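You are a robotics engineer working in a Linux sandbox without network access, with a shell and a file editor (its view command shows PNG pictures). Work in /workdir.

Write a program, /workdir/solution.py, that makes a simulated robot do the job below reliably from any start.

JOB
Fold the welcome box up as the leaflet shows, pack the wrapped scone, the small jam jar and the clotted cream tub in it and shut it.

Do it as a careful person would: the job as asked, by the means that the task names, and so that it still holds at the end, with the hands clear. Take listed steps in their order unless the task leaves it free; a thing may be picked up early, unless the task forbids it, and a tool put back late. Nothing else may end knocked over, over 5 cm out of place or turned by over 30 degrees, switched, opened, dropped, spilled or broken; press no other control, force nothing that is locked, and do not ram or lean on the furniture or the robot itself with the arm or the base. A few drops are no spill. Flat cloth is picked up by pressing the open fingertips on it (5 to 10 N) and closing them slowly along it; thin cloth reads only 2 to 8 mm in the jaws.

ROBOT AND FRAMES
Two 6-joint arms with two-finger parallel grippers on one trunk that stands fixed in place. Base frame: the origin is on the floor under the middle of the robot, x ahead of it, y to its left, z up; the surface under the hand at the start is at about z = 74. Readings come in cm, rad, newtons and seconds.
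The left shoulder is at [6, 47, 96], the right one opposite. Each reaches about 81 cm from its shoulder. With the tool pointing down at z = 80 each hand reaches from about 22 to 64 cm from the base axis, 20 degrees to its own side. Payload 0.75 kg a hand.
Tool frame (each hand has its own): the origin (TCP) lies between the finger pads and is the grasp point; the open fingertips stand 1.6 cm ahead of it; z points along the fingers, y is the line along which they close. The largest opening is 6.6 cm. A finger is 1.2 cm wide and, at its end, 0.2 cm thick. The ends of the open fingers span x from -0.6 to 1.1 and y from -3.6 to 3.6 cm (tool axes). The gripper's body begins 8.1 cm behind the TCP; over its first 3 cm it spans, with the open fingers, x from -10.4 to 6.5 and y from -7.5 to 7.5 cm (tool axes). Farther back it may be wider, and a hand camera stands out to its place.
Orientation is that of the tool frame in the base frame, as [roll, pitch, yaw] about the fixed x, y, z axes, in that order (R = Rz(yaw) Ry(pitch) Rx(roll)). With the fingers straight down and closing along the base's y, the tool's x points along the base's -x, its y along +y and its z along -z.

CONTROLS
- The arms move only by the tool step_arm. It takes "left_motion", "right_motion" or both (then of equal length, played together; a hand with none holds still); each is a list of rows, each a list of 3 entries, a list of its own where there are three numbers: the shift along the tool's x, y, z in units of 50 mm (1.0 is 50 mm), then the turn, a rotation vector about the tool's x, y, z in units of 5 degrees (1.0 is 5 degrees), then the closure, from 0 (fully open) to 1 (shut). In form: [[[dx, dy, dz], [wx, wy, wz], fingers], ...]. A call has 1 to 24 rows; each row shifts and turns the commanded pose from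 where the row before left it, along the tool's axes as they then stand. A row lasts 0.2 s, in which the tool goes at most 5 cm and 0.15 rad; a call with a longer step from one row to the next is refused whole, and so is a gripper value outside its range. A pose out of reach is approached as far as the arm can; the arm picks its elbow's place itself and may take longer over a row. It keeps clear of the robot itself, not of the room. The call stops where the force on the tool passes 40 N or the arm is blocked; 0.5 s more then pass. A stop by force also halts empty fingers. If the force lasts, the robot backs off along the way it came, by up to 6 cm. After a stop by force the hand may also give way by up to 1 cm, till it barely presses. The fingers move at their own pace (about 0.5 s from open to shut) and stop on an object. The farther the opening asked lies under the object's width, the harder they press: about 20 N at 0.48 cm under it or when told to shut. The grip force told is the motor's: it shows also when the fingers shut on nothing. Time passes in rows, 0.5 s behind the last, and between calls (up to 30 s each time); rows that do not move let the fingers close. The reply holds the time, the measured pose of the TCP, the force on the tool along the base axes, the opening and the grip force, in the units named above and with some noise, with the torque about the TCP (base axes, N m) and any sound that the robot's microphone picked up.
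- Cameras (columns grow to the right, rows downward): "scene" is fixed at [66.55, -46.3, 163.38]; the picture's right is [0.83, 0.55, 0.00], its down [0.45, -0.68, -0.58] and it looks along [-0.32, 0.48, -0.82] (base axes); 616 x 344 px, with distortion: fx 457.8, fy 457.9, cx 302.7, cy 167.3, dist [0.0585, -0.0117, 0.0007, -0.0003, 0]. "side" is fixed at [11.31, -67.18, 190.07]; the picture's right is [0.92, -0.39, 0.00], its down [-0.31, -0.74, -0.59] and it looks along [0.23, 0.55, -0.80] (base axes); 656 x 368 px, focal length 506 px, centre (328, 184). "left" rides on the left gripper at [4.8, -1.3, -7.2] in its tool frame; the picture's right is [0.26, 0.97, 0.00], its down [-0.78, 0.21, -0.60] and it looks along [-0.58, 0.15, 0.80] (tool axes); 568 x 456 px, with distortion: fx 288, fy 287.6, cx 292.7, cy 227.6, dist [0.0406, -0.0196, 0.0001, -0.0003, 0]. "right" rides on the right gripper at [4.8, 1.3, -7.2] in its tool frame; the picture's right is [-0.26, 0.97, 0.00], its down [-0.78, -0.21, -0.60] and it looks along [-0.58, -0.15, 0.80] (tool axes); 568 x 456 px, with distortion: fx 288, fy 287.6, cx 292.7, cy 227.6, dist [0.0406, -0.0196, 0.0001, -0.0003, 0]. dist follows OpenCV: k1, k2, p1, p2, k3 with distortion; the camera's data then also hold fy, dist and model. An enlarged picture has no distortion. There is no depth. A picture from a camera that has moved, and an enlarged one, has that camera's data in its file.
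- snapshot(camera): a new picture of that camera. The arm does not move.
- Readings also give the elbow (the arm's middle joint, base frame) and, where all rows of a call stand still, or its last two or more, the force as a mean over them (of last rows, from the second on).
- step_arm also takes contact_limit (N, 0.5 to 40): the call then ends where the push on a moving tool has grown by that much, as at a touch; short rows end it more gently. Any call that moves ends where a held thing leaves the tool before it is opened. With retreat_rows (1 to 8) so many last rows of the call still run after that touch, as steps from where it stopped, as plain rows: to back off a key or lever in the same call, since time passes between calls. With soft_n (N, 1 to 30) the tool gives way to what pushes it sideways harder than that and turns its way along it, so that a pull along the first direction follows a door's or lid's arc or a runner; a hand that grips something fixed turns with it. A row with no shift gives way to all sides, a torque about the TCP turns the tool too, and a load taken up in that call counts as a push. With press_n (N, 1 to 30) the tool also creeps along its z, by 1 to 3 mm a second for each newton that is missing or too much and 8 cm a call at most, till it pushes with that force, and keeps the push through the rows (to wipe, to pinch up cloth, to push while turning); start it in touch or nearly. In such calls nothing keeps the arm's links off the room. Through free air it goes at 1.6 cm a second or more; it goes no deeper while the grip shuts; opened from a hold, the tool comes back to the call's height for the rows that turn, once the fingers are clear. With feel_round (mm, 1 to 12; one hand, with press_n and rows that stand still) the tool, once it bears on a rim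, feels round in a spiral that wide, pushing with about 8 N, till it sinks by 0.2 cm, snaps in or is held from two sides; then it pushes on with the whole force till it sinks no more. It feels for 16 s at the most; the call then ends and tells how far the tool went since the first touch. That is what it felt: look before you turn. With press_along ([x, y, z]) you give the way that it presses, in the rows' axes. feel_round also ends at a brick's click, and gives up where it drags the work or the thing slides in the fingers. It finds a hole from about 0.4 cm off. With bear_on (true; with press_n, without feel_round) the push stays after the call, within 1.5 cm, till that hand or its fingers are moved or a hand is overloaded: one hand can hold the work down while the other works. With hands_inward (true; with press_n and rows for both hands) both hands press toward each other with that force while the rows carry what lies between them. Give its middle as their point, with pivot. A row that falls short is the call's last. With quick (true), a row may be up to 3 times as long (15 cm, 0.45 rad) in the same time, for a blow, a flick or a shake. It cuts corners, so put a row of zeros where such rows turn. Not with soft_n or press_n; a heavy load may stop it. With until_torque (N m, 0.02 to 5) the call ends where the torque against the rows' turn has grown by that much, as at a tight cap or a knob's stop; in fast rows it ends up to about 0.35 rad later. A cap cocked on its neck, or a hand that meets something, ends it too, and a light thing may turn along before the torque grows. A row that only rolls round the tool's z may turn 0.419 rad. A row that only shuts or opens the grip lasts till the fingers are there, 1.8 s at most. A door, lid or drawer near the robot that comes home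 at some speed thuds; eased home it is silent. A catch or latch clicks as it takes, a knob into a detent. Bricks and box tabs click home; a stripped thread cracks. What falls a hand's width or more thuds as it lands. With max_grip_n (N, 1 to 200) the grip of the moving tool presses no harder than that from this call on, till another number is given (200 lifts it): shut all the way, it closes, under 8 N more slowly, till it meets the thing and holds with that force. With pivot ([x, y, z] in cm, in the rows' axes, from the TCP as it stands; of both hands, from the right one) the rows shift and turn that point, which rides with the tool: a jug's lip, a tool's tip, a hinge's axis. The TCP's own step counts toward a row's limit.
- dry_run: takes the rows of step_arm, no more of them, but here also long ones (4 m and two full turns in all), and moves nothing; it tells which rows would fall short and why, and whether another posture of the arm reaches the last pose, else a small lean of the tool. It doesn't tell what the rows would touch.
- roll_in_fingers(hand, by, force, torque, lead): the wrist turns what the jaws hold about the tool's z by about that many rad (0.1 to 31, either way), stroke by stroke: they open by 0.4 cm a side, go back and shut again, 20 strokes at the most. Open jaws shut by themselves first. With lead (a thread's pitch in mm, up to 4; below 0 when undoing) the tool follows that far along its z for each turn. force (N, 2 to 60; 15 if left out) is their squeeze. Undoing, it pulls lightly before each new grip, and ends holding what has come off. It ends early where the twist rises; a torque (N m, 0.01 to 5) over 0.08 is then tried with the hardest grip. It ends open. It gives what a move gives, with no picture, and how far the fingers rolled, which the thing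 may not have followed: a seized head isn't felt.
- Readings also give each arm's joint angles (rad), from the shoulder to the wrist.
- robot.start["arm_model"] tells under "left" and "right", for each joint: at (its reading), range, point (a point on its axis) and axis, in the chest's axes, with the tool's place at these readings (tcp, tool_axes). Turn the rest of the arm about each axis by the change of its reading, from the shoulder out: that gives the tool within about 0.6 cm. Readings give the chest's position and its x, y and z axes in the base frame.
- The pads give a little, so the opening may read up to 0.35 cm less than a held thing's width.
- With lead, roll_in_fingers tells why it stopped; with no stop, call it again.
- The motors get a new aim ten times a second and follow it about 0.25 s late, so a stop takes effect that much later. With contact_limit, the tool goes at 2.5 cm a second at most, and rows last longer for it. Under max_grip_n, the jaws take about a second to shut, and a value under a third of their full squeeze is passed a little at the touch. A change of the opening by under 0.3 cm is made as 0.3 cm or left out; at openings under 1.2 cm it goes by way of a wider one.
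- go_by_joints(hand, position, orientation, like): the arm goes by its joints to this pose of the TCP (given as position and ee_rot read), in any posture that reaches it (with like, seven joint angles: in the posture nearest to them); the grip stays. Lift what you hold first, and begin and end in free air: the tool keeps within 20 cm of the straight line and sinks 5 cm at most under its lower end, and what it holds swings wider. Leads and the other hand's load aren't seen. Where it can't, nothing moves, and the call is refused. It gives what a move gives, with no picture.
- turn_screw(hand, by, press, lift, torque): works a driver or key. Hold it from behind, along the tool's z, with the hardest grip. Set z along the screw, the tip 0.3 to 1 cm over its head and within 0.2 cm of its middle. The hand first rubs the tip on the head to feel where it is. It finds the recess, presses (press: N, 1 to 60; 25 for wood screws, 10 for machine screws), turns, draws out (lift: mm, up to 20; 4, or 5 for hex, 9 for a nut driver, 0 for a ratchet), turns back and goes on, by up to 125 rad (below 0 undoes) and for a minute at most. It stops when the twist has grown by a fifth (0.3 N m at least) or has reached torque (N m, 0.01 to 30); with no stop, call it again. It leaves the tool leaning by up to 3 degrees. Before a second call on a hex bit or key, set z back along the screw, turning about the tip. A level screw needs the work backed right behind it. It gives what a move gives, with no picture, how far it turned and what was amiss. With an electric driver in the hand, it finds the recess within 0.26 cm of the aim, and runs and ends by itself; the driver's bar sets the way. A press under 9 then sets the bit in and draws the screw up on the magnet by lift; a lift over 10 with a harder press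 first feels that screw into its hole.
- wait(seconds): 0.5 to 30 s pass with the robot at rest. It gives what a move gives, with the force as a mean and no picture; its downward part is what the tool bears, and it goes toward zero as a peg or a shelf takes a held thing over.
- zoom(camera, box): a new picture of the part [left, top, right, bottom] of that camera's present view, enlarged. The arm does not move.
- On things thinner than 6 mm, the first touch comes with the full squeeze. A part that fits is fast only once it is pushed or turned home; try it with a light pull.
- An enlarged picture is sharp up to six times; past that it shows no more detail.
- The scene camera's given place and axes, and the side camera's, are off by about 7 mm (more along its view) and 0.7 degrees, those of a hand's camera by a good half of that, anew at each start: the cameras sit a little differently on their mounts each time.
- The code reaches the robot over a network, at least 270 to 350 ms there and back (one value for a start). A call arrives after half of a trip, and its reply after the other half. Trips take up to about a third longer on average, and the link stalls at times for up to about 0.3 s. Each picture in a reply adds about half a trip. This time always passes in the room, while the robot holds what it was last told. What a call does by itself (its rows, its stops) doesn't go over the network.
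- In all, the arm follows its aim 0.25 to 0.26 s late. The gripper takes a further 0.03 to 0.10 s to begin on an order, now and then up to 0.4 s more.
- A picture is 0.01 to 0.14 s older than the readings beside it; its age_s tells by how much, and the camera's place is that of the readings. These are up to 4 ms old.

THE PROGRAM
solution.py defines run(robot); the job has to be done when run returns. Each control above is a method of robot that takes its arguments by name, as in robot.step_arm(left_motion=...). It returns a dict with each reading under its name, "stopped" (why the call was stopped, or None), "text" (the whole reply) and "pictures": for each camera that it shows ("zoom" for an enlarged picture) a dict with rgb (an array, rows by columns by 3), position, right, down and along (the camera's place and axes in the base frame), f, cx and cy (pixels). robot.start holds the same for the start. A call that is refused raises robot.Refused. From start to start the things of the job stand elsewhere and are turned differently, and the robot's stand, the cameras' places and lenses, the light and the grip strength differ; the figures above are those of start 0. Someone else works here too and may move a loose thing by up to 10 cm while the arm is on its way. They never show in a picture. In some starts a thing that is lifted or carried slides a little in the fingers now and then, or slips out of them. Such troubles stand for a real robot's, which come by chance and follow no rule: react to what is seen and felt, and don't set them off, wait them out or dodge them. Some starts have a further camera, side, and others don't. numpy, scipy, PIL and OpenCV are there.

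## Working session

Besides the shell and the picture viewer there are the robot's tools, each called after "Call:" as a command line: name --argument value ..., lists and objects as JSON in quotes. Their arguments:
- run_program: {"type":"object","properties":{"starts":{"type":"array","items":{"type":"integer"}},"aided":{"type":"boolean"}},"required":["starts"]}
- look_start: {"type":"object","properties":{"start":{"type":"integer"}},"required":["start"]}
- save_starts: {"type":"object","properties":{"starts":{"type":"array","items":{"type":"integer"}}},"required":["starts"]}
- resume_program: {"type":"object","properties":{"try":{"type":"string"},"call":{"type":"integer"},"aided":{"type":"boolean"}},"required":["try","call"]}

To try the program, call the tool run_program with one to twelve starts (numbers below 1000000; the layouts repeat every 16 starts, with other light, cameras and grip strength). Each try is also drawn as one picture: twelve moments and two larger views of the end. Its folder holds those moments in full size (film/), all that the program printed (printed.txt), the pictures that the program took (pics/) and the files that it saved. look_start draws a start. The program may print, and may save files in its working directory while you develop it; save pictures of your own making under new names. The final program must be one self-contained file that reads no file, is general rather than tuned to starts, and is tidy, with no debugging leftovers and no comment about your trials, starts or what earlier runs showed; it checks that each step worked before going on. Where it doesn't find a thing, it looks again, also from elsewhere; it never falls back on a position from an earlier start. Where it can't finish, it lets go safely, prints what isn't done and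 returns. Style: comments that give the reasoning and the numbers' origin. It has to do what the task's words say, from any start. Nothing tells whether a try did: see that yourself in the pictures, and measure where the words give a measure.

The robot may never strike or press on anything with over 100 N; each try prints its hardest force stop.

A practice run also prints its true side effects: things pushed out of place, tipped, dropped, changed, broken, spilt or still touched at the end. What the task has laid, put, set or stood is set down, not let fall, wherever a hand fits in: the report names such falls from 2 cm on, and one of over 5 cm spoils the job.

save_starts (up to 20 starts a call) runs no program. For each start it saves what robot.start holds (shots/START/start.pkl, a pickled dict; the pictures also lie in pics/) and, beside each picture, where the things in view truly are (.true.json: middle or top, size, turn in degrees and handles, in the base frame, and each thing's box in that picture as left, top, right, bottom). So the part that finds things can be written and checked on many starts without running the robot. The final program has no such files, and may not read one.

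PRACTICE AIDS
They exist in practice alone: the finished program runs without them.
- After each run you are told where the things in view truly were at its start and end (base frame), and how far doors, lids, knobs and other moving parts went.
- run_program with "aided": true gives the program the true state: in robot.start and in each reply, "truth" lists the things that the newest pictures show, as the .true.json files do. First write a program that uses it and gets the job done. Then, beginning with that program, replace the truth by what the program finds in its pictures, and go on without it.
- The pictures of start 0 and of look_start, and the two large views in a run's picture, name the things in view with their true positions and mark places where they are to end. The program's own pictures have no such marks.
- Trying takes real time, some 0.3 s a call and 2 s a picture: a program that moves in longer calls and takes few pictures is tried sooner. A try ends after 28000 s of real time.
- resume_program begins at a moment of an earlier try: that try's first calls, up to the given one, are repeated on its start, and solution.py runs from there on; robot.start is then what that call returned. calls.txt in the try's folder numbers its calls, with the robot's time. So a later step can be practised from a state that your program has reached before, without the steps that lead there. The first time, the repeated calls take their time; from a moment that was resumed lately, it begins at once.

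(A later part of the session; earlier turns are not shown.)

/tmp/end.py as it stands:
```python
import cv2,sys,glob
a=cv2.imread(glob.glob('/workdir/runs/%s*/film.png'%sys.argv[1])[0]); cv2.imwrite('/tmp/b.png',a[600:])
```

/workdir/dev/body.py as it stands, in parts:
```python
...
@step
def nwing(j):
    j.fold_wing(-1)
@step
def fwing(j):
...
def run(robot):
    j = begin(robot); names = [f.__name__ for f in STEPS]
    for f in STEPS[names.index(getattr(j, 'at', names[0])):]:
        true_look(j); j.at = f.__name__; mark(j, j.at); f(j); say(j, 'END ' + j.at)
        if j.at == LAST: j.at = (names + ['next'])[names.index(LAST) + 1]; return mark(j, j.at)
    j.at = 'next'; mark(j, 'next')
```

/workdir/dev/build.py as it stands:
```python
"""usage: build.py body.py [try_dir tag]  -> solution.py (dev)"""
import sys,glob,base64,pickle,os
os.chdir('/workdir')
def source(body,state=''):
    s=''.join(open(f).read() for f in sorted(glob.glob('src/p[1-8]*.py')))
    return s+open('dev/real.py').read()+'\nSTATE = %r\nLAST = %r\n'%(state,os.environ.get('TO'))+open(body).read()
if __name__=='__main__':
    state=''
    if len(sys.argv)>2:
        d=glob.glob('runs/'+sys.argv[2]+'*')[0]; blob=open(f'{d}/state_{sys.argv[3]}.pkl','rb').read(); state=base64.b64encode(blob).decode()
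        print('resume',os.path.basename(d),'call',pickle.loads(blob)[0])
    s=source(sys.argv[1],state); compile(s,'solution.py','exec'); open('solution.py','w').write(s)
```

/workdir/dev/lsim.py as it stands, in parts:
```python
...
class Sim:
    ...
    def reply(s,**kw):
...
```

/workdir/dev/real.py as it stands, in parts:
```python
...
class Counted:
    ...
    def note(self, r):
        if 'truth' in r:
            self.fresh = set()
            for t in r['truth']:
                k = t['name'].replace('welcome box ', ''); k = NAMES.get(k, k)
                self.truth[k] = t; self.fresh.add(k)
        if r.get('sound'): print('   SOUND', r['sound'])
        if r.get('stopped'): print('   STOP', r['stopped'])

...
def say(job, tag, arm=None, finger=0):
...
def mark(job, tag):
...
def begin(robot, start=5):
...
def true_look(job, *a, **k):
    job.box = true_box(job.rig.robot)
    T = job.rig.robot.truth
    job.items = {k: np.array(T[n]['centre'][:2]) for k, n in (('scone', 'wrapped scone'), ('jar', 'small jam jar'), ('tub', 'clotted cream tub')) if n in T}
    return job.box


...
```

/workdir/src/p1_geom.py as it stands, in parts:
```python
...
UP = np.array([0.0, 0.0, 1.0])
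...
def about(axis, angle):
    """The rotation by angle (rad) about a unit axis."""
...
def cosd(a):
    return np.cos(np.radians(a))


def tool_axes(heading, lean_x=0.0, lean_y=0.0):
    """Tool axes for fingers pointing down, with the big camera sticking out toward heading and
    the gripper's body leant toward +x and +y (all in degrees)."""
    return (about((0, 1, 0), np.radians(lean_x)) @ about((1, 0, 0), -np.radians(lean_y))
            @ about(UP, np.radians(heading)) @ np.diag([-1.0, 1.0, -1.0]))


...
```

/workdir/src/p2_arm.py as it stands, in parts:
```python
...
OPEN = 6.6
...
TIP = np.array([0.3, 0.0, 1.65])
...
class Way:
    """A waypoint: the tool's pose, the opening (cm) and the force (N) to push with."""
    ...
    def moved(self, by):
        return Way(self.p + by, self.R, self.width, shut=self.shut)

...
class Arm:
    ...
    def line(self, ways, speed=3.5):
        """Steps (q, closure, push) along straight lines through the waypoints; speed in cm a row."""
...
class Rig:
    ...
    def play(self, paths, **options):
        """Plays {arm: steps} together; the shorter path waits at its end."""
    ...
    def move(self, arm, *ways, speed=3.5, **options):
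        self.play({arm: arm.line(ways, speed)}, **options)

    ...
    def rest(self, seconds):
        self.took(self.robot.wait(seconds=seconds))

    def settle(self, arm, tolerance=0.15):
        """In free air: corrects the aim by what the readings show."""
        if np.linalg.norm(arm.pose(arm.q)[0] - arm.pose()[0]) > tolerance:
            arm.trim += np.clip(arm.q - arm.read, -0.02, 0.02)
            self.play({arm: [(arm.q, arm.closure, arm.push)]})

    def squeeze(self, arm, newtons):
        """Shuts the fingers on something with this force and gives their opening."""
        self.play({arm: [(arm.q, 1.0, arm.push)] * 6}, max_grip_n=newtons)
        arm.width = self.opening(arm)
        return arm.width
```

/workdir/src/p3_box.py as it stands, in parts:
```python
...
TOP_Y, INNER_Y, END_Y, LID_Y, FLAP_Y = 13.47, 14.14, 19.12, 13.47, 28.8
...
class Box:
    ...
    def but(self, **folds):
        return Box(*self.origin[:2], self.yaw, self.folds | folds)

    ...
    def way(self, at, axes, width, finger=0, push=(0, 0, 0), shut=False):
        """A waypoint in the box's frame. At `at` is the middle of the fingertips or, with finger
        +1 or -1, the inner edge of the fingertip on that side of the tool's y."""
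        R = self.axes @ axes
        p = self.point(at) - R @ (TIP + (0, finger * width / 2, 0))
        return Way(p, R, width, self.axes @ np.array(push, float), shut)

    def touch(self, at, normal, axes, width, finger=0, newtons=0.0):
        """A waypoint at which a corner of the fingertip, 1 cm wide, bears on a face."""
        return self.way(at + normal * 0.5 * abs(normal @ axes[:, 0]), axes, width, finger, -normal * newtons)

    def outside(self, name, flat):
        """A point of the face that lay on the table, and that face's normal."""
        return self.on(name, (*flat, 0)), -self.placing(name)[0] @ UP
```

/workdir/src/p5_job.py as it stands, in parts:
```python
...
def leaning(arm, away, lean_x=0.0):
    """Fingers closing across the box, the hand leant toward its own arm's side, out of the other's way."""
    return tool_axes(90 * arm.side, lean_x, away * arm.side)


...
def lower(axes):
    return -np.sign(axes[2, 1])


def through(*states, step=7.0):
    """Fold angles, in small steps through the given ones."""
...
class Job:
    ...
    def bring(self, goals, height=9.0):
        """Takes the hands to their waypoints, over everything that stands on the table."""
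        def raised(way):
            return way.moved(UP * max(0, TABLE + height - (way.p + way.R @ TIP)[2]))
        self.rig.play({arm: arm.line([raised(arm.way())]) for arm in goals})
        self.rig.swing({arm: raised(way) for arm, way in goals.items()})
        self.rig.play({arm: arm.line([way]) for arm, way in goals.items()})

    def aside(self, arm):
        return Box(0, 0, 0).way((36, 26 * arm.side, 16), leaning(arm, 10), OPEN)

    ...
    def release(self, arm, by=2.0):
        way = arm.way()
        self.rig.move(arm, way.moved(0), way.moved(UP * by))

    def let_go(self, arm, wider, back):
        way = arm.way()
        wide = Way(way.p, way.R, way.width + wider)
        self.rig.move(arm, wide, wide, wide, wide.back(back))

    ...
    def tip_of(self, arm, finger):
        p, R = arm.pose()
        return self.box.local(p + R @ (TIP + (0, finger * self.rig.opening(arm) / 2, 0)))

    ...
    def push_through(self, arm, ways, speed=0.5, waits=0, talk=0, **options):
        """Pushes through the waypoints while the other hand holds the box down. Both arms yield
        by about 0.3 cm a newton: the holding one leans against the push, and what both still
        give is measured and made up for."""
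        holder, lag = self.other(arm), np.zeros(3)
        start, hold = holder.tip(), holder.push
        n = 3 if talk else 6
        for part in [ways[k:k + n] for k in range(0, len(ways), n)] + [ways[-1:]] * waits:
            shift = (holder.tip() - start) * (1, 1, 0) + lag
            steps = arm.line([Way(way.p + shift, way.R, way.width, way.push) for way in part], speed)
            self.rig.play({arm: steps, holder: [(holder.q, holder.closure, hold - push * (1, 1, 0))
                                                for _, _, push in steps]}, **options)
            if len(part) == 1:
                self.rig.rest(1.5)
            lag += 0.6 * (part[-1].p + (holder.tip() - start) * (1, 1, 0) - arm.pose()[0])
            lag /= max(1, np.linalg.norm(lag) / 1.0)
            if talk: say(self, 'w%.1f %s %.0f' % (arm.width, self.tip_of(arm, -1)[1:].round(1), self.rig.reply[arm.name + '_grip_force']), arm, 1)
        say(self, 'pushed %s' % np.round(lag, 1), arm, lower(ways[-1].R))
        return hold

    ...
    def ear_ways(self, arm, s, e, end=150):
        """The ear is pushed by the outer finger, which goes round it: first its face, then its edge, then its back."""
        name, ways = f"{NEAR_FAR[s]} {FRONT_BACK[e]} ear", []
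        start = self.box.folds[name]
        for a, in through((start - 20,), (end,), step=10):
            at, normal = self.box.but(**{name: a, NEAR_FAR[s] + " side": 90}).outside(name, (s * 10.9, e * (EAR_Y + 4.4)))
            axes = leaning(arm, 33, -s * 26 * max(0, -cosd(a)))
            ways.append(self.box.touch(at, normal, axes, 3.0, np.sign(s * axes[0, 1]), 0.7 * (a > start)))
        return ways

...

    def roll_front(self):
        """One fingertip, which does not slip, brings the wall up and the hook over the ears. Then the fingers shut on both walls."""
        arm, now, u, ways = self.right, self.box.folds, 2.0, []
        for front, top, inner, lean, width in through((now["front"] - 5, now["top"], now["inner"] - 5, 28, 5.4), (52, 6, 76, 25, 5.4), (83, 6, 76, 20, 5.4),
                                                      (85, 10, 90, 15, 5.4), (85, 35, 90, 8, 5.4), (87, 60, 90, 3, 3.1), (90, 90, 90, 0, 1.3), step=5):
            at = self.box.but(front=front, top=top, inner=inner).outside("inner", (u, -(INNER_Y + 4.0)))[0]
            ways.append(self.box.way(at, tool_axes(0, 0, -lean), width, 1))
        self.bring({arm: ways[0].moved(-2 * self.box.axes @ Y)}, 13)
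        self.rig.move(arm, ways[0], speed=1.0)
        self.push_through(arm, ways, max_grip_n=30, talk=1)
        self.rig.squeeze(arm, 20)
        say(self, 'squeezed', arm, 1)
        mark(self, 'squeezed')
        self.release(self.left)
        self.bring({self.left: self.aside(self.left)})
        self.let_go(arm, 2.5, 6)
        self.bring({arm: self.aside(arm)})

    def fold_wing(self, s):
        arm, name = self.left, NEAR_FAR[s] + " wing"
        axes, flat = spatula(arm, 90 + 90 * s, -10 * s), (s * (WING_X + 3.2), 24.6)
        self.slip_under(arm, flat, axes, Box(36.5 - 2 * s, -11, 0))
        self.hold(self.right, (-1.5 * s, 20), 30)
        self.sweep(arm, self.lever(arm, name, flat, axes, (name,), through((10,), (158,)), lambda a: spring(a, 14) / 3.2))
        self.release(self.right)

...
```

```bash
cd /workdir; head -24 runs/052_start5/printed.txt | cut -c1-150; python3 /tmp/end.py 052
```

```text
[near call 23 t=46]
missed tip[-13.21, 9.48, 0.27] F[-10, 9, 13] w4.85 box(44.8 3.0 -6.2 t0) 
gripped tip[-13.73, 9.48, -0.04] F[-8, 7, 10] w4.68 box(45.6 2.9 -6.8 t0) 
gripped tip[-9.05, 9.54, -0.05] F[-8, 7, 10] w4.68 box(45.6 2.9 -6.8 t0) 
carried tip[-13.69, 9.53, 0.02] F[3, -3, 9] w4.68 box(39.1 5.0 -0.1 t0) 
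pushed [-0.3 -0.2  0. ] tip[-5.46, 2.66, 2.88] F[-11, 8, 12] w6.47 box(39.3 5.3 1.0 t0) ns=143 nfe=-18 nbe=-18
press 13 143.4 tip[-5.46, 2.66, 2.88] F[-11, 8, 12] w6.47 box(39.3 5.3 1.0 t0) ns=143 nfe=-18 nbe=-18
press 16 144.6 tip[-5.53, 2.69, 2.72] F[2, -4, 15] w6.37 box(39.3 5.3 1.0 t0) ns=144 nfe=-21 nbe=-21
press 18 148.4 tip[-5.48, 2.7, 2.43] F[-8, 5, 19] w6.43 box(39.3 5.3 1.0 t0) ns=147 nfe=-29 nbe=-29
press 20 151.4 tip[-5.36, 2.71, 2.28] F[-9, 6, 21] w6.42 box(39.3 5.3 1.0 t0) ns=150 nfe=-40 nbe=-39
press 23 159.5 tip[-5.11, 2.7, 1.8] F[-6, 1, 17] w6.37 box(39.3 5.3 1.0 t0) ns=159 nfe=-69 nbe=-69
held tip[-5.06, 2.72, 1.65] F[-5, 1, 17] w6.40 box(39.3 5.3 1.0 t0) ns=160 nfe=-76 nbe=-76
END near  box(39.4 5.4 0.9 t0) ns=95 nfe=-42 nbe=-42
[far call 61 t=129]
gripped tip[13.7, 9.63, -0.09] F[12, -9, 1] w4.67 box(35.2 5.4 1.2 t0) ns=89 nfe~-42 nbe=-42
gripped tip[9.03, 9.64, -0.1] F[12, -9, 1] w4.67 box(35.2 5.4 1.2 t0) ns=89 nfe~-42 nbe=-42
pushed [ 0.4 -0.1  0.6] tip[-0.61, 2.59, 2.91] F[8, -3, 7] w6.56 box(35.0 5.5 3.0 t0) ns=89 nfe=-42 nbe=-42 fs=138 ffe=-7 fbe=-7
press 13 142.3 tip[5.94, 2.46, 2.84] F[8, -3, 7] w6.56 box(35.0 5.5 3.0 t0) ns=89 nfe=-42 nbe=-42 fs=138 ffe=-7 fbe=-7
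press 16 144.8 tip[5.89, 2.49, 2.68] F[3, -5, 11] w6.50 box(35.0 5.5 3.0 t0) ns=89 nfe=-42 nbe=-42 fs=140 ffe=-11 fbe=-11
press 18 147.2 tip[5.79, 2.51, 2.54] F[4, -3, 14] w6.52 box(35.0 5.5 3.0 t0) ns=89 nfe=-42 nbe=-42 fs=142 ffe=-15 fbe=-15
press 20 148.3 tip[5.75, 2.51, 2.48] F[7, -4, 16] w6.58 box(35.0 5.5 3.0 t0) ns=89 nfe=-42 nbe=-42 fs=144 ffe=-20 fbe=-20
press 23 151.7 tip[5.61, 2.52, 2.29] F[7, -3, 19] w6.58 box(35.0 5.5 3.0 t0) ns=89 nfe=-42 nbe=-42 fs=147 ffe=-28 fbe=-28
press 26 154.0 tip[5.52, 2.51, 2.17] F[5, -2, 21] w6.58 box(35.0 5.5 3.0 t0) ns=89 nfe=-42 nbe=-42 fs=149 ffe=-36 fbe=-36
held tip[5.16, 2.42, 1.54] F[7, -5, 17] w6.60 box(35.0 5.6 3.3 t0) ns=89 nfe=-42 nbe=-42 fs=160 ffe=-77 fbe=-77
```

```bash
cd /workdir; python3 - <<'EOF'
p='src/p5_job.py'; s=open(p).read()
s=s.replace("axes = leaning(arm, 33, -s * 26 * max(0, -cosd(a)))","axes = leaning(arm, np.interp(a, (0, 60), (0, 33)), -s * 26 * max(0, -cosd(a)))")
s=s.replace("through((start - 20,), (end,), step=10)","through((start - 25,), (end,), step=10)")
open(p,'w').write(s)
EOF
TO=front python3 dev/build.py dev/body.py 052 bears
```

```text
resume 052_start5 call 151
```

Call:
resume_program --try "052_start5" --call 151 --aided true

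```text
start 5: the program crashed; ended at 342 s after 14 calls; force stops 1, the hardest at 53 N; side effects: cream tea box left side is still touched; cream tea box left back ear is still touched; picture: runs/053_start5/film.png
truly, at the start (base frame, cm): welcome box middle [44.8, 3.0, 74.1], turned -6.0 degrees; wrapped scone middle [61.6, -16.2, 75.5], turned 135.0 degrees; welcome box inside top [44.8, 3.2, 74.3], turned -6.0 degrees; small jam jar middle [44.7, -21.6, 75.6], turned 63.0 degrees; clotted cream tub middle [38.3, -30.2, 75.3], turned -17.0 degrees; welcome box left side middle [33.6, 4.3, 74.1], turned to -0.0 degrees (shut 90.0, open 0.0); welcome box left back ear middle [34.8, 15.0, 74.1], turned to 0.0 degrees (shut 90.0, open 0.0); welcome box back wall middle [46.0, 13.8, 74.1], turned to -0.0 degrees (shut 90.0, open 0.0); welcome box left front ear middle [32.4, -6.4, 74.1], turned to -0.0 degrees (shut 90.0, open 0.0); welcome box front wall middle [43.6, -7.7, 74.1], turned to -0.0 degrees (shut 90.0, open 0.0); welcome box inner wall middle [43.0, -13.6, 74.1], turned to -0.0 degrees (shut 90.0, open 0.0); welcome box left lid wing middle [37.0, 25.5, 74.1], turned to 0.0 degrees (shut 90.0, open 0.0); welcome box wall top middle [43.3, -10.7, 74.1], turned to -0.0 degrees (shut 90.0, open 0.0); welcome box lid middle [47.2, 24.0, 74.1], turned to 0.0 degrees (shut 90.0, open 0.0); welcome box right side middle [56.1, 1.8, 74.1], turned to -0.0 degrees (shut 90.0, open 0.0); welcome box right back ear middle [57.2, 12.5, 74.1], turned to 0.0 degrees (shut 90.0, open 0.0)
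truly, at the end (base frame, cm): welcome box middle [39.4, 2.8, 74.1], turned 0.0 degrees; wrapped scone middle [61.6, -16.2, 75.5], turned 135.0 degrees; welcome box inside top [39.4, 3.0, 74.3], turned 0.0 degrees; small jam jar middle [54.7, -24.9, 75.6], turned 53.0 degrees; clotted cream tub middle [54.3, -15.9, 75.3], turned -12.0 degrees; welcome box left side middle [30.8, 2.8, 76.8], turned to 90.7 degrees (shut 90.0, open 0.0); welcome box left back ear middle [28.8, 12.8, 76.8], turned to -42.6 degrees (shut 90.0, open 0.0); welcome box left front ear middle [28.8, -7.1, 76.8], turned to -42.2 degrees (shut 90.0, open 0.0); welcome box front wall middle [39.4, -8.0, 74.2], turned to 0.2 degrees (shut 90.0, open 0.0); welcome box back wall middle [39.4, 13.6, 74.2], turned to 0.0 degrees (shut 90.0, open 0.0); welcome box wall top middle [39.4, -11.0, 74.2], turned to -0.0 degrees (shut 90.0, open 0.0); welcome box left lid wing middle [29.2, 24.3, 74.2], turned to 0.4 degrees (shut 90.0, open 0.0); welcome box right front ear middle [45.1, -5.1, 76.8], turned to 88.8 degrees (shut 90.0, open 0.0); welcome box inner wall middle [39.3, -13.9, 74.2], turned to -0.0 degrees (shut 90.0, open 0.0); welcome box right back ear middle [45.2, 10.7, 76.8], turned to 88.2 degrees (shut 90.0, open 0.0); welcome box right side middle [48.1, 2.8, 76.8], turned to 89.1 degrees (shut 90.0, open 0.0)
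truly, parts that move: welcome box left side turns from 90 (shut) to 0 (open) degrees: -0 at the start, -0.2 to 160.3 on the way, 90.7 at the end; welcome box left back ear turns from 90 (shut) to 0 (open) degrees: 0 at the start, -76.1 to 0 on the way, -42.6 at the end; welcome box back wall turns from 90 (shut) to 0 (open) degrees: -0 at the start, -0.9 to 0.2 on the way, 0 at the end; welcome box left front ear turns from 90 (shut) to 0 (open) degrees: -0 at the start, -76.2 to 0.2 on the way, -42.2 at the end; welcome box front wall turns from 90 (shut) to 0 (open) degrees: -0 at the start, -0 to 0.5 on the way, 0.2 at the end; welcome box inner wall turns from 90 (shut) to 0 (open) degrees: -0 at the start, -0 to -0 on the way, -0 at the end; welcome box left lid wing turns from 90 (shut) to 0 (open) degrees: 0 at the start, 0 to 0.4 on the way, 0.4 at the end; welcome box wall top turns from 90 (shut) to 0 (open) degrees: -0 at the start, -0 to -0 on the way, -0 at the end
[bears call 151 t=319]
   STOP stopped in row 2 (left hand): the force on the tool passed its limit at 53 N (the readings are from after the stop); the commanded pose is now the measured one
Traceback (most recent call last):
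  File "solution.py", line 941, in run
    true_look(j); j.at = f.__name__; mark(j, j.at); f(j); say(j, 'END ' + j.at)
                                                    ~^^^
  File "solution.py", line 918, in bears
    j.fold_ear(-1,1); j.look(); j.fold_ear(-1,-1)
    ~~~~~~~~~~^^^^^^
  File "solution.py", line 654, in fold_ear
    self.bring({arm: ways[0]})
    ~~~~~~~~~~^^^^^^^^^^^^^^^^
  File "solution.py", line 474, in bring
    self.rig.play({arm: arm.line([way]) for arm, way in goals.items()})
    ~~~~~~~~~~~~~^^^^^^^^^^^^^^^^^^^^^^^^^^^^^^^^^^^^^^^^^^^^^^^^^^^^^^
  File "solution.py", line 280, in play
    raise Stopped(reply["stopped"])
<run_path>.Stopped: stopped in row 2 (left hand): the force on the tool passed its limit at 53 N (the readings are from after the stop); the commanded pose is now the measured one
```

```bash
cd /workdir; python3 - <<'EOF'
p='src/p5_job.py'; s=open(p).read()
s=s.replace("ways.append(self.box.touch(at, normal, axes, 3.0, np.sign(s * axes[0, 1]), 0.7 * (a > start)))","ways.append(self.box.touch(at, normal, axes, np.interp(a, (0, 70), (OPEN, 1.5)), np.sign(s * axes[0, 1]), 0.7 * (a > start)))")
s=s.replace("self.rig.play({arm: arm.line([way]) for arm, way in goals.items()})","self.rig.play({arm: arm.line([way], 2.0) for arm, way in goals.items()})")
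open(p,'w').write(s)
EOF
TO=front python3 dev/build.py dev/body.py 052 bears
```

```text
resume 052_start5 call 151
```

Call:
resume_program --try "052_start5" --call 151 --aided true

```text
start 5: the program ran to its end; ended at 483 s after 79 calls; force stops 0; side effects: cream tea box is still touched; picture: runs/054_start5/film.png
truly, at the start (base frame, cm): welcome box middle [44.8, 3.0, 74.1], turned -6.0 degrees; wrapped scone middle [61.6, -16.2, 75.5], turned 135.0 degrees; welcome box inside top [44.8, 3.2, 74.3], turned -6.0 degrees; small jam jar middle [44.7, -21.6, 75.6], turned 63.0 degrees; clotted cream tub middle [38.3, -30.2, 75.3], turned -17.0 degrees; welcome box left side middle [33.6, 4.3, 74.1], turned to -0.0 degrees (shut 90.0, open 0.0); welcome box left back ear middle [34.8, 15.0, 74.1], turned to 0.0 degrees (shut 90.0, open 0.0); welcome box back wall middle [46.0, 13.8, 74.1], turned to -0.0 degrees (shut 90.0, open 0.0); welcome box left front ear middle [32.4, -6.4, 74.1], turned to -0.0 degrees (shut 90.0, open 0.0); welcome box front wall middle [43.6, -7.7, 74.1], turned to -0.0 degrees (shut 90.0, open 0.0); welcome box inner wall middle [43.0, -13.6, 74.1], turned to -0.0 degrees (shut 90.0, open 0.0); welcome box left lid wing middle [37.0, 25.5, 74.1], turned to 0.0 degrees (shut 90.0, open 0.0); welcome box wall top middle [43.3, -10.7, 74.1], turned to -0.0 degrees (shut 90.0, open 0.0); welcome box lid middle [47.2, 24.0, 74.1], turned to 0.0 degrees (shut 90.0, open 0.0); welcome box right side middle [56.1, 1.8, 74.1], turned to -0.0 degrees (shut 90.0, open 0.0); welcome box right back ear middle [57.2, 12.5, 74.1], turned to 0.0 degrees (shut 90.0, open 0.0)
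truly, at the end (base frame, cm): welcome box middle [37.7, -5.6, 74.1], turned 1.0 degrees; wrapped scone middle [61.6, -16.2, 75.5], turned 135.0 degrees; welcome box inside top [37.7, -5.4, 74.3], turned 1.0 degrees; small jam jar middle [54.7, -24.9, 75.6], turned 53.0 degrees; clotted cream tub middle [54.3, -15.9, 75.3], turned -12.0 degrees; welcome box left back ear middle [31.9, 2.1, 76.7], turned to 90.0 degrees (shut 90.0, open 0.0); welcome box left side middle [29.1, -5.8, 76.8], turned to 91.9 degrees (shut 90.0, open 0.0); welcome box inner wall middle [37.9, -19.5, 79.5], turned to 52.9 degrees (shut 90.0, open 0.0); welcome box back wall middle [37.4, 5.2, 74.1], turned to 0.0 degrees (shut 90.0, open 0.0); welcome box right back ear middle [43.3, 2.4, 76.8], turned to 88.0 degrees (shut 90.0, open 0.0); welcome box wall top middle [37.9, -18.8, 76.7], turned to 1.4 degrees (shut 90.0, open 0.0); welcome box right front ear middle [43.6, -13.4, 76.8], turned to 88.7 degrees (shut 90.0, open 0.0); welcome box front wall middle [37.9, -16.2, 75.4], turned to 26.9 degrees (shut 90.0, open 0.0); welcome box left front ear middle [32.2, -13.6, 76.7], turned to 89.4 degrees (shut 90.0, open 0.0); welcome box right side middle [46.4, -5.4, 76.8], turned to 89.1 degrees (shut 90.0, open 0.0); welcome box lid middle [37.2, 15.5, 74.1], turned to -0.0 degrees (shut 90.0, open 0.0)
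truly, parts that move: welcome box left side turns from 90 (shut) to 0 (open) degrees: -0 at the start, -0 to 91.9 on the way, 91.9 at the end; welcome box left back ear turns from 90 (shut) to 0 (open) degrees: 0 at the start, -42.2 to 154.4 on the way, 90 at the end; welcome box back wall turns from 90 (shut) to 0 (open) degrees: -0 at the start, -0.6 to 3.9 on the way, 0 at the end; welcome box left front ear turns from 90 (shut) to 0 (open) degrees: -0 at the start, -42.2 to 154.3 on the way, 89.4 at the end; welcome box front wall turns from 90 (shut) to 0 (open) degrees: -0 at the start, -0 to 52.5 on the way, 26.9 at the end; welcome box inner wall turns from 90 (shut) to 0 (open) degrees: -0 at the start, -0 to 92.8 on the way, 52.9 at the end; welcome box left lid wing turns from 90 (shut) to 0 (open) degrees: 0 at the start, 0 to 0.4 on the way, 0.4 at the end; welcome box wall top turns from 90 (shut) to 0 (open) degrees: -0 at the start, -0 to 13.6 on the way, 1.4 at the end
[bears call 151 t=319]
pushed [-0.   0.1 -0.1] tip[-4.62, 4.03, 1.91] F[-4, 3, 0] w1.54 box(39.7 2.9 0.8 t0) ns=90 nfe=-42 nbe=153 fs=89 ffe=89 fbe=88
pushed [0.2 0.1 0.2] tip[-4.84, -4.19, 1.85] F[8, 8, -6] w1.46 box(39.8 3.2 0.0 t0) ns=89 nfe=152 nbe=90 fs=89 ffe=89 fbe=88
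END bears  box(39.8 3.2 0.0 t0) ns=89 nfe=90 nbe=90 fs=89 ffe=89 fbe=88
[front call 198 t=411]
under tip[2.78, -17.02, 0.54] F[-7, -2, 5] w6.55 box(37.6 -5.5 0.0 t8) back=4 ns=89 nfe=90 nbe=90 fs=89 ffe=89 fbe=88
pinched tip[2.56, -15.88, 3.79] F[2, -2, 2] w0.20 box(37.6 -5.7 0.8 t0) front=22 top=7 inner=6 ns=92 nfe=89 nbe=90 fs=89 ffe=89 fbe=88
hook tip[2.46, -13.05, 3.35] F[-8, -2, 4] w0.20 box(37.6 -5.7 1.0 t0) front=9 top=10 inner=93 ns=92 nfe=89 nbe=90 fs=89 ffe=89 fbe=88
wall tip[2.41, -10.65, 7.02] F[-11, -10, 1] w0.20 box(37.7 -5.6 1.1 t0) front=52 top=4 inner=59 ns=92 nfe=89 nbe=90 fs=89 ffe=89 fbe=88
END front  box(37.7 -5.6 1.1 t0) front=27 inner=53 ns=92 nfe=89 nbe=90 fs=89 ffe=89 fbe=88
[roll call 230 t=483]
```

```bash
cd /workdir
python3 - <<'EOF'
p='src/p5_job.py'; s=open(p).read()
a=s.index('    def roll_front(self):'); b=s.index('    def fold_wing(')
s=s[:a]+'''    def roll_front(self):
        """One fingertip, which does not slip, brings the wall up and the hook over the ears. Then the fingers shut on both walls."""
        arm, now, u, ways = self.right, self.box.folds, 2.0, []
        for front, top, inner, lean, width in through((now["front"] - 5, now["top"], now["inner"] - 5, 28, 5.4), (52, 6, 78, 25, 5.4), (83, 8, 86, 20, 5.4),
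                                                      (87, 35, 90, 10, 5.4), (88, 60, 90, 3, 3.3), (90, 90, 90, 0, 1.3), step=5):
            at = self.box.but(front=front, top=top, inner=inner).outside("inner", (u, -(INNER_Y + 3.6)))[0]
            ways.append(self.box.way(at, tool_axes(0, 0, -lean), width, 1))
        self.bring({arm: ways[0].moved(-2 * self.box.axes @ Y)}, 13)
        self.rig.move(arm, ways[0], speed=1.0)
        self.push_through(arm, ways, max_grip_n=30, talk=1)
        self.rig.squeeze(arm, 20)
        say(self, 'squeezed', arm, 1)
        mark(self, 'squeezed')
        self.release(self.left)
        self.bring({self.left: self.aside(self.left)})
        self.let_go(arm, 2.5, 6)
        self.bring({arm: self.aside(arm)})

'''+s[b:]
s=s.replace("if talk: say(self, 'w%.1f %s %.0f' % (arm.width, self.tip_of(arm, -1)[1:].round(1), self.rig.reply[arm.name + '_grip_force']), arm, 1)","if talk: say(self, 'g%.0f' % (self.rig.reply[arm.name + '_grip_force']), arm, 1)")
s=s.replace("n = 3 if talk else 6","n = 4 if talk else 6")
open(p,'w').write(s)
EOF
TO=roll python3 dev/build.py dev/body.py 054 roll
```

```text
resume 054_start5 call 230
```

Call:
resume_program --try "054_start5" --call 230 --aided true

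```text
start 5: the program ran to its end; ended at 532 s after 26 calls; force stops 0; side effects: none; picture: runs/055_start5/film.png
truly, at the start (base frame, cm): welcome box middle [44.8, 3.0, 74.1], turned -6.0 degrees; wrapped scone middle [61.6, -16.2, 75.5], turned 135.0 degrees; welcome box inside top [44.8, 3.2, 74.3], turned -6.0 degrees; small jam jar middle [44.7, -21.6, 75.6], turned 63.0 degrees; clotted cream tub middle [38.3, -30.2, 75.3], turned -17.0 degrees; welcome box left side middle [33.6, 4.3, 74.1], turned to -0.0 degrees (shut 90.0, open 0.0); welcome box left back ear middle [34.8, 15.0, 74.1], turned to 0.0 degrees (shut 90.0, open 0.0); welcome box back wall middle [46.0, 13.8, 74.1], turned to -0.0 degrees (shut 90.0, open 0.0); welcome box left front ear middle [32.4, -6.4, 74.1], turned to -0.0 degrees (shut 90.0, open 0.0); welcome box front wall middle [43.6, -7.7, 74.1], turned to -0.0 degrees (shut 90.0, open 0.0); welcome box inner wall middle [43.0, -13.6, 74.1], turned to -0.0 degrees (shut 90.0, open 0.0); welcome box left lid wing middle [37.0, 25.5, 74.1], turned to 0.0 degrees (shut 90.0, open 0.0); welcome box wall top middle [43.3, -10.7, 74.1], turned to -0.0 degrees (shut 90.0, open 0.0); welcome box lid middle [47.2, 24.0, 74.1], turned to 0.0 degrees (shut 90.0, open 0.0); welcome box right side middle [56.1, 1.8, 74.1], turned to -0.0 degrees (shut 90.0, open 0.0); welcome box right back ear middle [57.2, 12.5, 74.1], turned to 0.0 degrees (shut 90.0, open 0.0)
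truly, at the end (base frame, cm): welcome box middle [37.9, -6.3, 74.2], turned 1.0 degrees; wrapped scone middle [61.6, -16.2, 75.5], turned 135.0 degrees; welcome box inside top [37.9, -6.1, 74.3], turned 1.0 degrees; small jam jar middle [54.7, -24.9, 75.6], turned 53.0 degrees; clotted cream tub middle [54.3, -15.9, 75.3], turned -12.0 degrees; welcome box wall top middle [38.0, -17.7, 78.7], turned to 32.3 degrees (shut 90.0, open 0.0); welcome box inner wall middle [38.0, -15.2, 79.8], turned to 78.7 degrees (shut 90.0, open 0.0); welcome box lid flap middle [37.4, 24.7, 74.2], turned to 0.3 degrees (shut 90.0, open 0.0); welcome box front wall middle [38.0, -16.1, 76.3], turned to 52.1 degrees (shut 90.0, open 0.0); welcome box left front ear middle [32.4, -14.2, 76.7], turned to 89.3 degrees (shut 90.0, open 0.0); welcome box right front ear middle [43.7, -14.1, 76.8], turned to 88.6 degrees (shut 90.0, open 0.0); welcome box lid middle [37.6, 14.8, 74.1], turned to 0.0 degrees (shut 90.0, open 0.0); welcome box left lid wing middle [27.3, 15.0, 74.2], turned to 0.4 degrees (shut 90.0, open 0.0); welcome box right lid wing middle [47.8, 15.3, 74.2], turned to 0.9 degrees (shut 90.0, open 0.0); welcome box left side middle [29.3, -6.4, 76.8], turned to 91.7 degrees (shut 90.0, open 0.0); welcome box right side middle [46.5, -6.1, 76.8], turned to 90.6 degrees (shut 90.0, open 0.0)
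truly, parts that move: welcome box left side turns from 90 (shut) to 0 (open) degrees: -0 at the start, -0 to 91.9 on the way, 91.7 at the end; welcome box left back ear turns from 90 (shut) to 0 (open) degrees: 0 at the start, -42.2 to 154.4 on the way, 89.7 at the end; welcome box back wall turns from 90 (shut) to 0 (open) degrees: -0 at the start, -1 to 3.9 on the way, 3 at the end; welcome box left front ear turns from 90 (shut) to 0 (open) degrees: -0 at the start, -42.2 to 154.3 on the way, 89.3 at the end; welcome box front wall turns from 90 (shut) to 0 (open) degrees: -0 at the start, -0 to 90.6 on the way, 52.1 at the end; welcome box inner wall turns from 90 (shut) to 0 (open) degrees: -0 at the start, -0 to 138 on the way, 78.7 at the end; welcome box left lid wing turns from 90 (shut) to 0 (open) degrees: 0 at the start, 0 to 0.4 on the way, 0.4 at the end; welcome box wall top turns from 90 (shut) to 0 (open) degrees: -0 at the start, -0 to 58.9 on the way, 32.3 at the end
[roll call 230 t=483]
g0 tip[1.84, -13.94, 6.52] F[-2, -2, -8] w5.35 box(37.7 -5.6 1.1 t0) front=31 inner=55 ns=92 nfe=89 fs=89 ffe=89
g0 tip[2.03, -12.26, 7.2] F[-5, -4, -3] w5.34 box(37.7 -5.6 1.1 t0) front=40 top=3 inner=64 ns=92 nfe=89 fs=89 ffe=89
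g0 tip[1.96, -10.69, 7.49] F[-10, -6, 2] w5.34 box(37.7 -5.6 1.1 t0) front=48 top=5 inner=71 ns=92 nfe=89 fs=89 ffe=89
g0 tip[2.01, -9.0, 7.59] F[-9, -7, 3] w5.34 box(37.7 -5.6 1.1 t0) front=59 top=6 inner=76 ns=92 nfe=89 fs=89 ffe=89
g0 tip[2.01, -7.09, 7.29] F[-9, -8, 3] w5.34 box(37.7 -5.6 1.1 t0) front=72 top=6 inner=80 ns=92 nfe=89 fs=89 ffe=89
g0 tip[2.1, -5.51, 6.74] F[-10, -8, 4] w5.36 box(37.7 -5.6 1.1 t0) front=85 top=7 inner=82 ns=92 nfe=90 fs=89 ffe=89
g0 tip[2.1, -4.85, 5.85] F[-9, -9, 4] w5.36 box(37.7 -5.6 1.1 t0) front=90 top=9 inner=90 ns=92 nfe=90 fs=89 ffe=90
g0 tip[2.09, -4.85, 4.95] F[-9, -8, 5] w5.38 box(37.7 -5.6 1.1 t0) front=90 top=10 inner=104 ns=92 nfe=90 fs=89 ffe=90
g0 tip[2.08, -4.99, 4.17] F[-8, -8, 5] w5.08 box(37.7 -5.6 1.1 t0) front=90 top=10 inner=116 ns=92 nfe=90 fs=89 ffe=90
g1 tip[2.01, -5.05, 3.4] F[-8, -5, 4] w4.07 box(37.7 -5.6 1.1 t0) front=86 top=10 inner=125 ns=92 nfe=90 fs=90 ffe=89
g2 tip[1.92, -5.54, 2.79] F[-5, -5, 4] w3.14 box(37.7 -5.6 1.1 t0) front=90 top=9 inner=137 ns=92 nfe=90 fs=90 ffe=90
g10 tip[1.97, -6.07, 2.45] F[-8, -3, 6] w2.22 box(37.6 -5.6 1.0 t0) front=90 top=16 inner=138 ns=92 nfe=90 fs=90 ffe=90
g7 tip[1.95, -6.88, 1.94] F[-6, 1, 7] w1.43 box(37.6 -5.6 1.0 t0) front=91 top=41 inner=128 ns=92 nfe=90 fs=90 ffe=90
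pushed [ 0.1 -0.8 -0.6] tip[1.96, -7.59, 1.93] F[-6, 1, 7] w1.43 box(37.6 -5.6 1.0 t0) front=91 top=41 inner=128 ns=92 nfe=90 fs=90 ffe=90
squeezed tip[1.97, -7.42, 1.77] F[-7, -1, 8] w0.84 box(37.6 -5.6 1.0 t0) front=91 top=55 inner=124 ns=92 nfe=90 fs=90 ffe=90
[squeezed call 248 t=516]
END roll  box(37.9 -6.3 1.0 t0) front=52 top=32 inner=79 back~3 ns=92 nfe=89 fs=91 ffe=89
[nwing call 256 t=532]
```

```bash
cd /workdir; cat > /tmp/e1.py <<'EOF'
def run(robot):
    j = begin(robot); true_look(j); j.hide=('ear','side'); R=j.right; L=j.left
    j.release(L); j.bring({L: j.aside(L)}); say(j,'alone',R,1)
    w=R.way(); tip=w.p+w.R@TIP
    for lean,n in ((0,8),(0,16),(8,12),(16,12),(24,12)):
        turn=about(j.box.axes@X,-np.radians(lean))
        j.rig.move(R, Way(tip+turn@(w.p-tip), turn@w.R, w.width, -UP*n, True), speed=0.5); j.rig.rest(1); say(j,'lean%d N%d'%(lean,n),R,1)
    mark(j,'leaned')
    j.let_go(R,2.5,6); j.rig.rest(2); say(j,'free')
EOF
python3 dev/build.py /tmp/e1.py 055 squeezed
```

```text
resume 055_start5 call 248
```

Call:
resume_program --try "055_start5" --call 248 --aided true

```text
start 5: the program ran to its end; ended at 545 s after 16 calls; force stops 0; side effects: cream tea box front is still touched; cream tea box inner is still touched; picture: runs/056_start5/film.png
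truly, at the start (base frame, cm): welcome box middle [44.8, 3.0, 74.1], turned -6.0 degrees; wrapped scone middle [61.6, -16.2, 75.5], turned 135.0 degrees; welcome box inside top [44.8, 3.2, 74.3], turned -6.0 degrees; small jam jar middle [44.7, -21.6, 75.6], turned 63.0 degrees; clotted cream tub middle [38.3, -30.2, 75.3], turned -17.0 degrees; welcome box left side middle [33.6, 4.3, 74.1], turned to -0.0 degrees (shut 90.0, open 0.0); welcome box left back ear middle [34.8, 15.0, 74.1], turned to 0.0 degrees (shut 90.0, open 0.0); welcome box back wall middle [46.0, 13.8, 74.1], turned to -0.0 degrees (shut 90.0, open 0.0); welcome box left front ear middle [32.4, -6.4, 74.1], turned to -0.0 degrees (shut 90.0, open 0.0); welcome box front wall middle [43.6, -7.7, 74.1], turned to -0.0 degrees (shut 90.0, open 0.0); welcome box inner wall middle [43.0, -13.6, 74.1], turned to -0.0 degrees (shut 90.0, open 0.0); welcome box left lid wing middle [37.0, 25.5, 74.1], turned to 0.0 degrees (shut 90.0, open 0.0); welcome box wall top middle [43.3, -10.7, 74.1], turned to -0.0 degrees (shut 90.0, open 0.0); welcome box lid middle [47.2, 24.0, 74.1], turned to 0.0 degrees (shut 90.0, open 0.0); welcome box right side middle [56.1, 1.8, 74.1], turned to -0.0 degrees (shut 90.0, open 0.0); welcome box right back ear middle [57.2, 12.5, 74.1], turned to 0.0 degrees (shut 90.0, open 0.0)
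truly, at the end (base frame, cm): welcome box middle [37.9, -4.9, 77.9], turned 1.0 degrees; wrapped scone middle [61.6, -16.2, 75.5], turned 135.0 degrees; welcome box inside top [37.9, -4.7, 78.1], turned 1.0 degrees; small jam jar middle [54.7, -24.9, 75.6], turned 53.0 degrees; clotted cream tub middle [54.3, -15.9, 75.3], turned -12.0 degrees; welcome box inner wall middle [38.0, -10.9, 82.6], turned to 114.9 degrees (shut 90.0, open 0.0); welcome box front wall middle [38.0, -12.4, 82.1], turned to 88.8 degrees (shut 90.0, open 0.0); welcome box right front ear middle [43.7, -12.0, 82.0], turned to 89.6 degrees (shut 90.0, open 0.0); welcome box wall top middle [38.0, -11.7, 84.9], turned to 42.9 degrees (shut 90.0, open 0.0); welcome box left front ear middle [32.4, -12.2, 81.9], turned to 89.6 degrees (shut 90.0, open 0.0); welcome box right side middle [46.5, -4.2, 80.6], turned to 90.6 degrees (shut 90.0, open 0.0); welcome box left side middle [29.3, -4.6, 80.5], turned to 91.6 degrees (shut 90.0, open 0.0); welcome box right back ear middle [43.4, 3.5, 79.0], turned to 87.9 degrees (shut 90.0, open 0.0); welcome box left back ear middle [32.1, 3.2, 78.9], turned to 89.9 degrees (shut 90.0, open 0.0); welcome box lid flap middle [37.3, 25.8, 74.3], turned to 0.1 degrees (shut 90.0, open 0.0); welcome box back wall middle [37.7, 5.8, 76.0], turned to 3.5 degrees (shut 90.0, open 0.0)
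truly, parts that move: welcome box left side turns from 90 (shut) to 0 (open) degrees: -0 at the start, -0 to 91.9 on the way, 91.6 at the end; welcome box left back ear turns from 90 (shut) to 0 (open) degrees: 0 at the start, 0 to 90 on the way, 89.9 at the end; welcome box back wall turns from 90 (shut) to 0 (open) degrees: -0 at the start, -1.2 to 3.5 on the way, 3.5 at the end; welcome box left front ear turns from 90 (shut) to 0 (open) degrees: -0 at the start, -0 to 90.1 on the way, 89.6 at the end; welcome box front wall turns from 90 (shut) to 0 (open) degrees: -0 at the start, -0 to 90.6 on the way, 88.8 at the end; welcome box inner wall turns from 90 (shut) to 0 (open) degrees: -0 at the start, -0 to 138 on the way, 114.9 at the end; welcome box left lid wing turns from 90 (shut) to 0 (open) degrees: 0 at the start, 0 to 0 on the way, 0 at the end; welcome box wall top turns from 90 (shut) to 0 (open) degrees: -0 at the start, -0 to 61.3 on the way, 42.9 at the end
alone tip[1.95, -7.4, 1.74] F[-5, 0, 9] w0.82 box(37.7 -5.7 1.0 t1) front=90 top=59 inner=120
lean0 N8 tip[1.95, -7.43, 1.7] F[6, 10, 19] w0.82 box(37.7 -5.7 1.0 t1) front=90 top=60 inner=120
lean0 N16 tip[1.94, -7.38, 1.7] F[0, 3, 25] w0.82 box(37.7 -5.8 1.0 t1) front=90 top=60 inner=119
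lean8 N12 tip[1.92, -7.35, 1.57] F[-8, -5, 20] w0.94 box(37.7 -5.8 1.0 t0) front=90 top=61 inner=119
lean16 N12 tip[1.89, -7.32, 1.35] F[-8, -8, 20] w1.46 box(37.7 -5.8 1.0 t0) front=90 top=61 inner=118
lean24 N12 tip[1.74, -7.28, 0.95] F[-9, -11, 21] w2.14 box(37.8 -5.8 1.0 t0) front=90 top=61 inner=118
[leaned call 262 t=540]
free  box(37.9 -4.9 1.1 t11) front=89 top=43 inner=115 back=4
```

```bash
cd /workdir; cat > /tmp/e1.py <<'EOF'
def run(robot):
    j = begin(robot); true_look(j); j.hide=('ear','side'); R=j.right; L=j.left
    j.release(L)
    def ridge(z, n=0): return j.box.way((-6.8,-7.5,z), leaning(L,20,-15), 0.0, 0, -UP*n)
    j.rig.move(L, L.way().moved(UP*6)); j.rig.move(L, ridge(8.5)); j.rig.settle(L)
    print(j.rig.squeeze(R, 5)); say(j,'light',R,1)
    j.rig.move(L, ridge(5.9), speed=0.6)
    for n in (4,8,12,16,20,25):
        j.rig.move(L, ridge(5.7,n), speed=0.4); j.rig.rest(1); say(j,'N%d'%n,L)
    mark(j,'pressed')
    j.rig.robot.snapshot(camera='right')
    w=R.way(); j.rig.move(R, *[Way(w.p,w.R,4.0)]*4); j.rig.rest(1); say(j,'opened',R,1)
    j.release(L,3); j.rig.rest(2); say(j,'free')
EOF
python3 dev/build.py /tmp/e1.py 055 squeezed
```

```text
resume 055_start5 call 248
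```

Call:
resume_program --try "055_start5" --call 248 --aided true

```text
start 5: the program ran to its end; ended at 553 s after 22 calls; force stops 0; side effects: none; picture: runs/057_start5/film.png
truly, at the start (base frame, cm): welcome box middle [44.8, 3.0, 74.1], turned -6.0 degrees; wrapped scone middle [61.6, -16.2, 75.5], turned 135.0 degrees; welcome box inside top [44.8, 3.2, 74.3], turned -6.0 degrees; small jam jar middle [44.7, -21.6, 75.6], turned 63.0 degrees; clotted cream tub middle [38.3, -30.2, 75.3], turned -17.0 degrees; welcome box left side middle [33.6, 4.3, 74.1], turned to -0.0 degrees (shut 90.0, open 0.0); welcome box left back ear middle [34.8, 15.0, 74.1], turned to 0.0 degrees (shut 90.0, open 0.0); welcome box back wall middle [46.0, 13.8, 74.1], turned to -0.0 degrees (shut 90.0, open 0.0); welcome box left front ear middle [32.4, -6.4, 74.1], turned to -0.0 degrees (shut 90.0, open 0.0); welcome box front wall middle [43.6, -7.7, 74.1], turned to -0.0 degrees (shut 90.0, open 0.0); welcome box inner wall middle [43.0, -13.6, 74.1], turned to -0.0 degrees (shut 90.0, open 0.0); welcome box left lid wing middle [37.0, 25.5, 74.1], turned to 0.0 degrees (shut 90.0, open 0.0); welcome box wall top middle [43.3, -10.7, 74.1], turned to -0.0 degrees (shut 90.0, open 0.0); welcome box lid middle [47.2, 24.0, 74.1], turned to 0.0 degrees (shut 90.0, open 0.0); welcome box right side middle [56.1, 1.8, 74.1], turned to -0.0 degrees (shut 90.0, open 0.0); welcome box right back ear middle [57.2, 12.5, 74.1], turned to 0.0 degrees (shut 90.0, open 0.0)
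truly, at the end (base frame, cm): welcome box middle [37.9, -5.9, 74.2], turned 0.0 degrees; wrapped scone middle [61.6, -16.2, 75.5], turned 135.0 degrees; welcome box inside top [37.9, -5.7, 74.3], turned 0.0 degrees; small jam jar middle [54.7, -24.9, 75.6], turned 53.0 degrees; clotted cream tub middle [54.3, -15.9, 75.3], turned -12.0 degrees; welcome box front wall middle [38.0, -14.1, 76.8], turned to 89.5 degrees (shut 90.0, open 0.0); welcome box inner wall middle [37.9, -13.4, 76.8], turned to 86.5 degrees (shut 90.0, open 0.0); welcome box wall top middle [37.9, -13.8, 79.4], turned to 92.7 degrees (shut 90.0, open 0.0); welcome box left side middle [29.3, -6.0, 76.8], turned to 91.4 degrees (shut 90.0, open 0.0); welcome box right side middle [46.5, -5.9, 76.8], turned to 90.6 degrees (shut 90.0, open 0.0); welcome box right back ear middle [43.6, 2.0, 76.8], turned to 88.0 degrees (shut 90.0, open 0.0); welcome box left back ear middle [32.2, 1.9, 76.7], turned to 89.9 degrees (shut 90.0, open 0.0); welcome box back wall middle [37.8, 4.9, 74.2], turned to -0.1 degrees (shut 90.0, open 0.0); welcome box lid middle [37.8, 15.2, 74.1], turned to 0.1 degrees (shut 90.0, open 0.0); welcome box left lid wing middle [27.5, 15.5, 74.2], turned to 0.4 degrees (shut 90.0, open 0.0); welcome box right lid wing middle [48.0, 15.6, 74.2], turned to 0.9 degrees (shut 90.0, open 0.0)
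truly, parts that move: welcome box left side turns from 90 (shut) to 0 (open) degrees: -0 at the start, -0 to 91.7 on the way, 91.4 at the end; welcome box left back ear turns from 90 (shut) to 0 (open) degrees: 0 at the start, 0 to 89.9 on the way, 89.9 at the end; welcome box back wall turns from 90 (shut) to 0 (open) degrees: -0 at the start, -1 to -0 on the way, -0.1 at the end; welcome box left front ear turns from 90 (shut) to 0 (open) degrees: -0 at the start, -0 to -0 on the way, -0 at the end; welcome box front wall turns from 90 (shut) to 0 (open) degrees: -0 at the start, -0 to 90.6 on the way, 89.5 at the end; welcome box inner wall turns from 90 (shut) to 0 (open) degrees: -0 at the start, -0 to 123.9 on the way, 86.5 at the end; welcome box left lid wing turns from 90 (shut) to 0 (open) degrees: 0 at the start, 0 to 0.4 on the way, 0.4 at the end; welcome box wall top turns from 90 (shut) to 0 (open) degrees: -0 at the start, -0 to 93.9 on the way, 92.7 at the end
0.88
light tip[1.9, -7.36, 1.72] F[-1, 4, 10] w0.88 box(37.8 -5.7 1.1 t0) front=90 top=60 inner=120
N4 tip[-7.07, -7.51, 5.91] F[-1, 3, 12] w0.00 box(37.8 -5.7 1.0 t0) front=90 top=61 inner=119
N8 tip[-7.07, -7.44, 5.88] F[3, -9, 17] w0.00 box(37.8 -5.8 1.1 t1) front=90 top=63 inner=116
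N12 tip[-7.09, -7.39, 5.82] F[3, -7, 21] w0.00 box(37.8 -5.8 1.1 t0) front=90 top=67 inner=113
N16 tip[-7.08, -7.42, 5.8] F[1, 1, 24] w0.00 box(37.8 -5.8 1.0 t0) front=90 top=69 inner=111
N20 tip[-7.09, -7.42, 5.78] F[4, -7, 29] w0.00 box(37.8 -5.8 1.0 t0) front=90 top=71 inner=109
N25 tip[-7.08, -7.32, 5.63] F[1, -2, 31] w0.00 box(37.9 -5.9 0.3 t0) front=90 top=85 inner=96
[pressed call 265 t=543]
opened tip[2.12, -6.07, 1.3] F[1, 0, 3] w4.01 box(37.9 -5.9 0.1 t0) front=90 top=94 inner=86
free  box(37.9 -5.9 0.2 t0) front=90 top=93 inner=86
```

```bash
cd /workdir
tail -12 runs/057_start5/calls.txt | cut -c1-250; ls runs/057_start5/pics; grep -rhi -o "sound[^,]*,\|click[^,]*" runs/*/printed.txt | sort | uniq -c | head
```

```text
259 533.6 s wait
260 534.7 s step_arm
261 536.6 s wait
262 537.6 s step_arm
263 539.5 s wait
264 540.8 s step_arm
265 542.7 s wait
266 543.0 s snapshot
267 545.3 s step_arm
268 547.2 s wait
269 549.7 s step_arm
270 552.5 s wait
319_right.json
319_right.png
```

```bash
cd /workdir; python3 - <<'EOF'
p='src/p5_job.py'; s=open(p).read()
a=s.index("        mark(self, 'squeezed')"); b=s.index('    def fold_wing(')
s=s[:a]+'''
    def seat_front(self):
        """The pinch leaves the wall's top slanting, with the tabs over their slots. The other hand presses them home."""
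        left, right = self.left, self.right

        def ridge(z, newtons=0):
            return self.box.way((-6.8, -7.5, z), leaning(left, 20, -15), 0.0, 0, -UP * newtons)

        self.release(left, 6)
        self.rig.move(left, ridge(8.5))
        self.rig.settle(left)
        way = right.way()
        self.rig.squeeze(right, 4)
        self.rig.move(left, ridge(5.9), ridge(5.7, 16), speed=0.6)
        say(self, 'pressed', left)
        self.rig.move(right, *[Way(way.p, way.R, 1.25)] * 3)
        say(self, 'eased', right, 1); print({k: v for k, v in self.rig.reply.items() if 'left_' not in k and 'right_' not in k and k not in ('text', 'truth')})
        self.rig.squeeze(right, 4)
        self.rig.move(left, ridge(5.6, 22))
        self.rig.rest(1)
        say(self, 'pressed', left); print({k: v for k, v in self.rig.reply.items() if 'left_' not in k and 'right_' not in k and k not in ('text', 'truth')})
        self.rig.move(right, *[Way(way.p, way.R, OPEN)] * 3)
        self.release(left, 3)
        self.bring({left: self.aside(left), right: self.aside(right)})

'''+s[b:]
open(p,'w').write(s)
p='dev/body.py'; s=open(p).read()
s=s.replace("@step\ndef nwing(j):\n","@step\ndef seat(j):\n    j.seat_front()\n@step\ndef nwing(j):\n    j.hide = ('ear', 'side')\n")
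s=s.replace("names.index(getattr(j, 'at', names[0]))","names.index(FIRST or getattr(j, 'at', names[0]))")
open(p,'w').write(s)
p='dev/build.py'; s=open(p).read()
s=s.replace("LAST = %r\\n'%(state,os.environ.get('TO'))","LAST = %r\\nFIRST = %r\\n'%(state,os.environ.get('TO'),os.environ.get('FROM'))")
open(p,'w').write(s)
p='dev/real.py'; s=open(p).read()
s=s.replace("if r.get('sound'): print('   SOUND', r['sound'])","for line in r.get('text', '').split('\\n'):\n            if any(w in line.lower() for w in ('sound', 'click', 'thud', 'heard')): print('   SOUND', line[:150])")
open(p,'w').write(s)
EOF
FROM=seat TO=lid python3 dev/build.py dev/body.py 055 squeezed
```

```text
resume 055_start5 call 248
```

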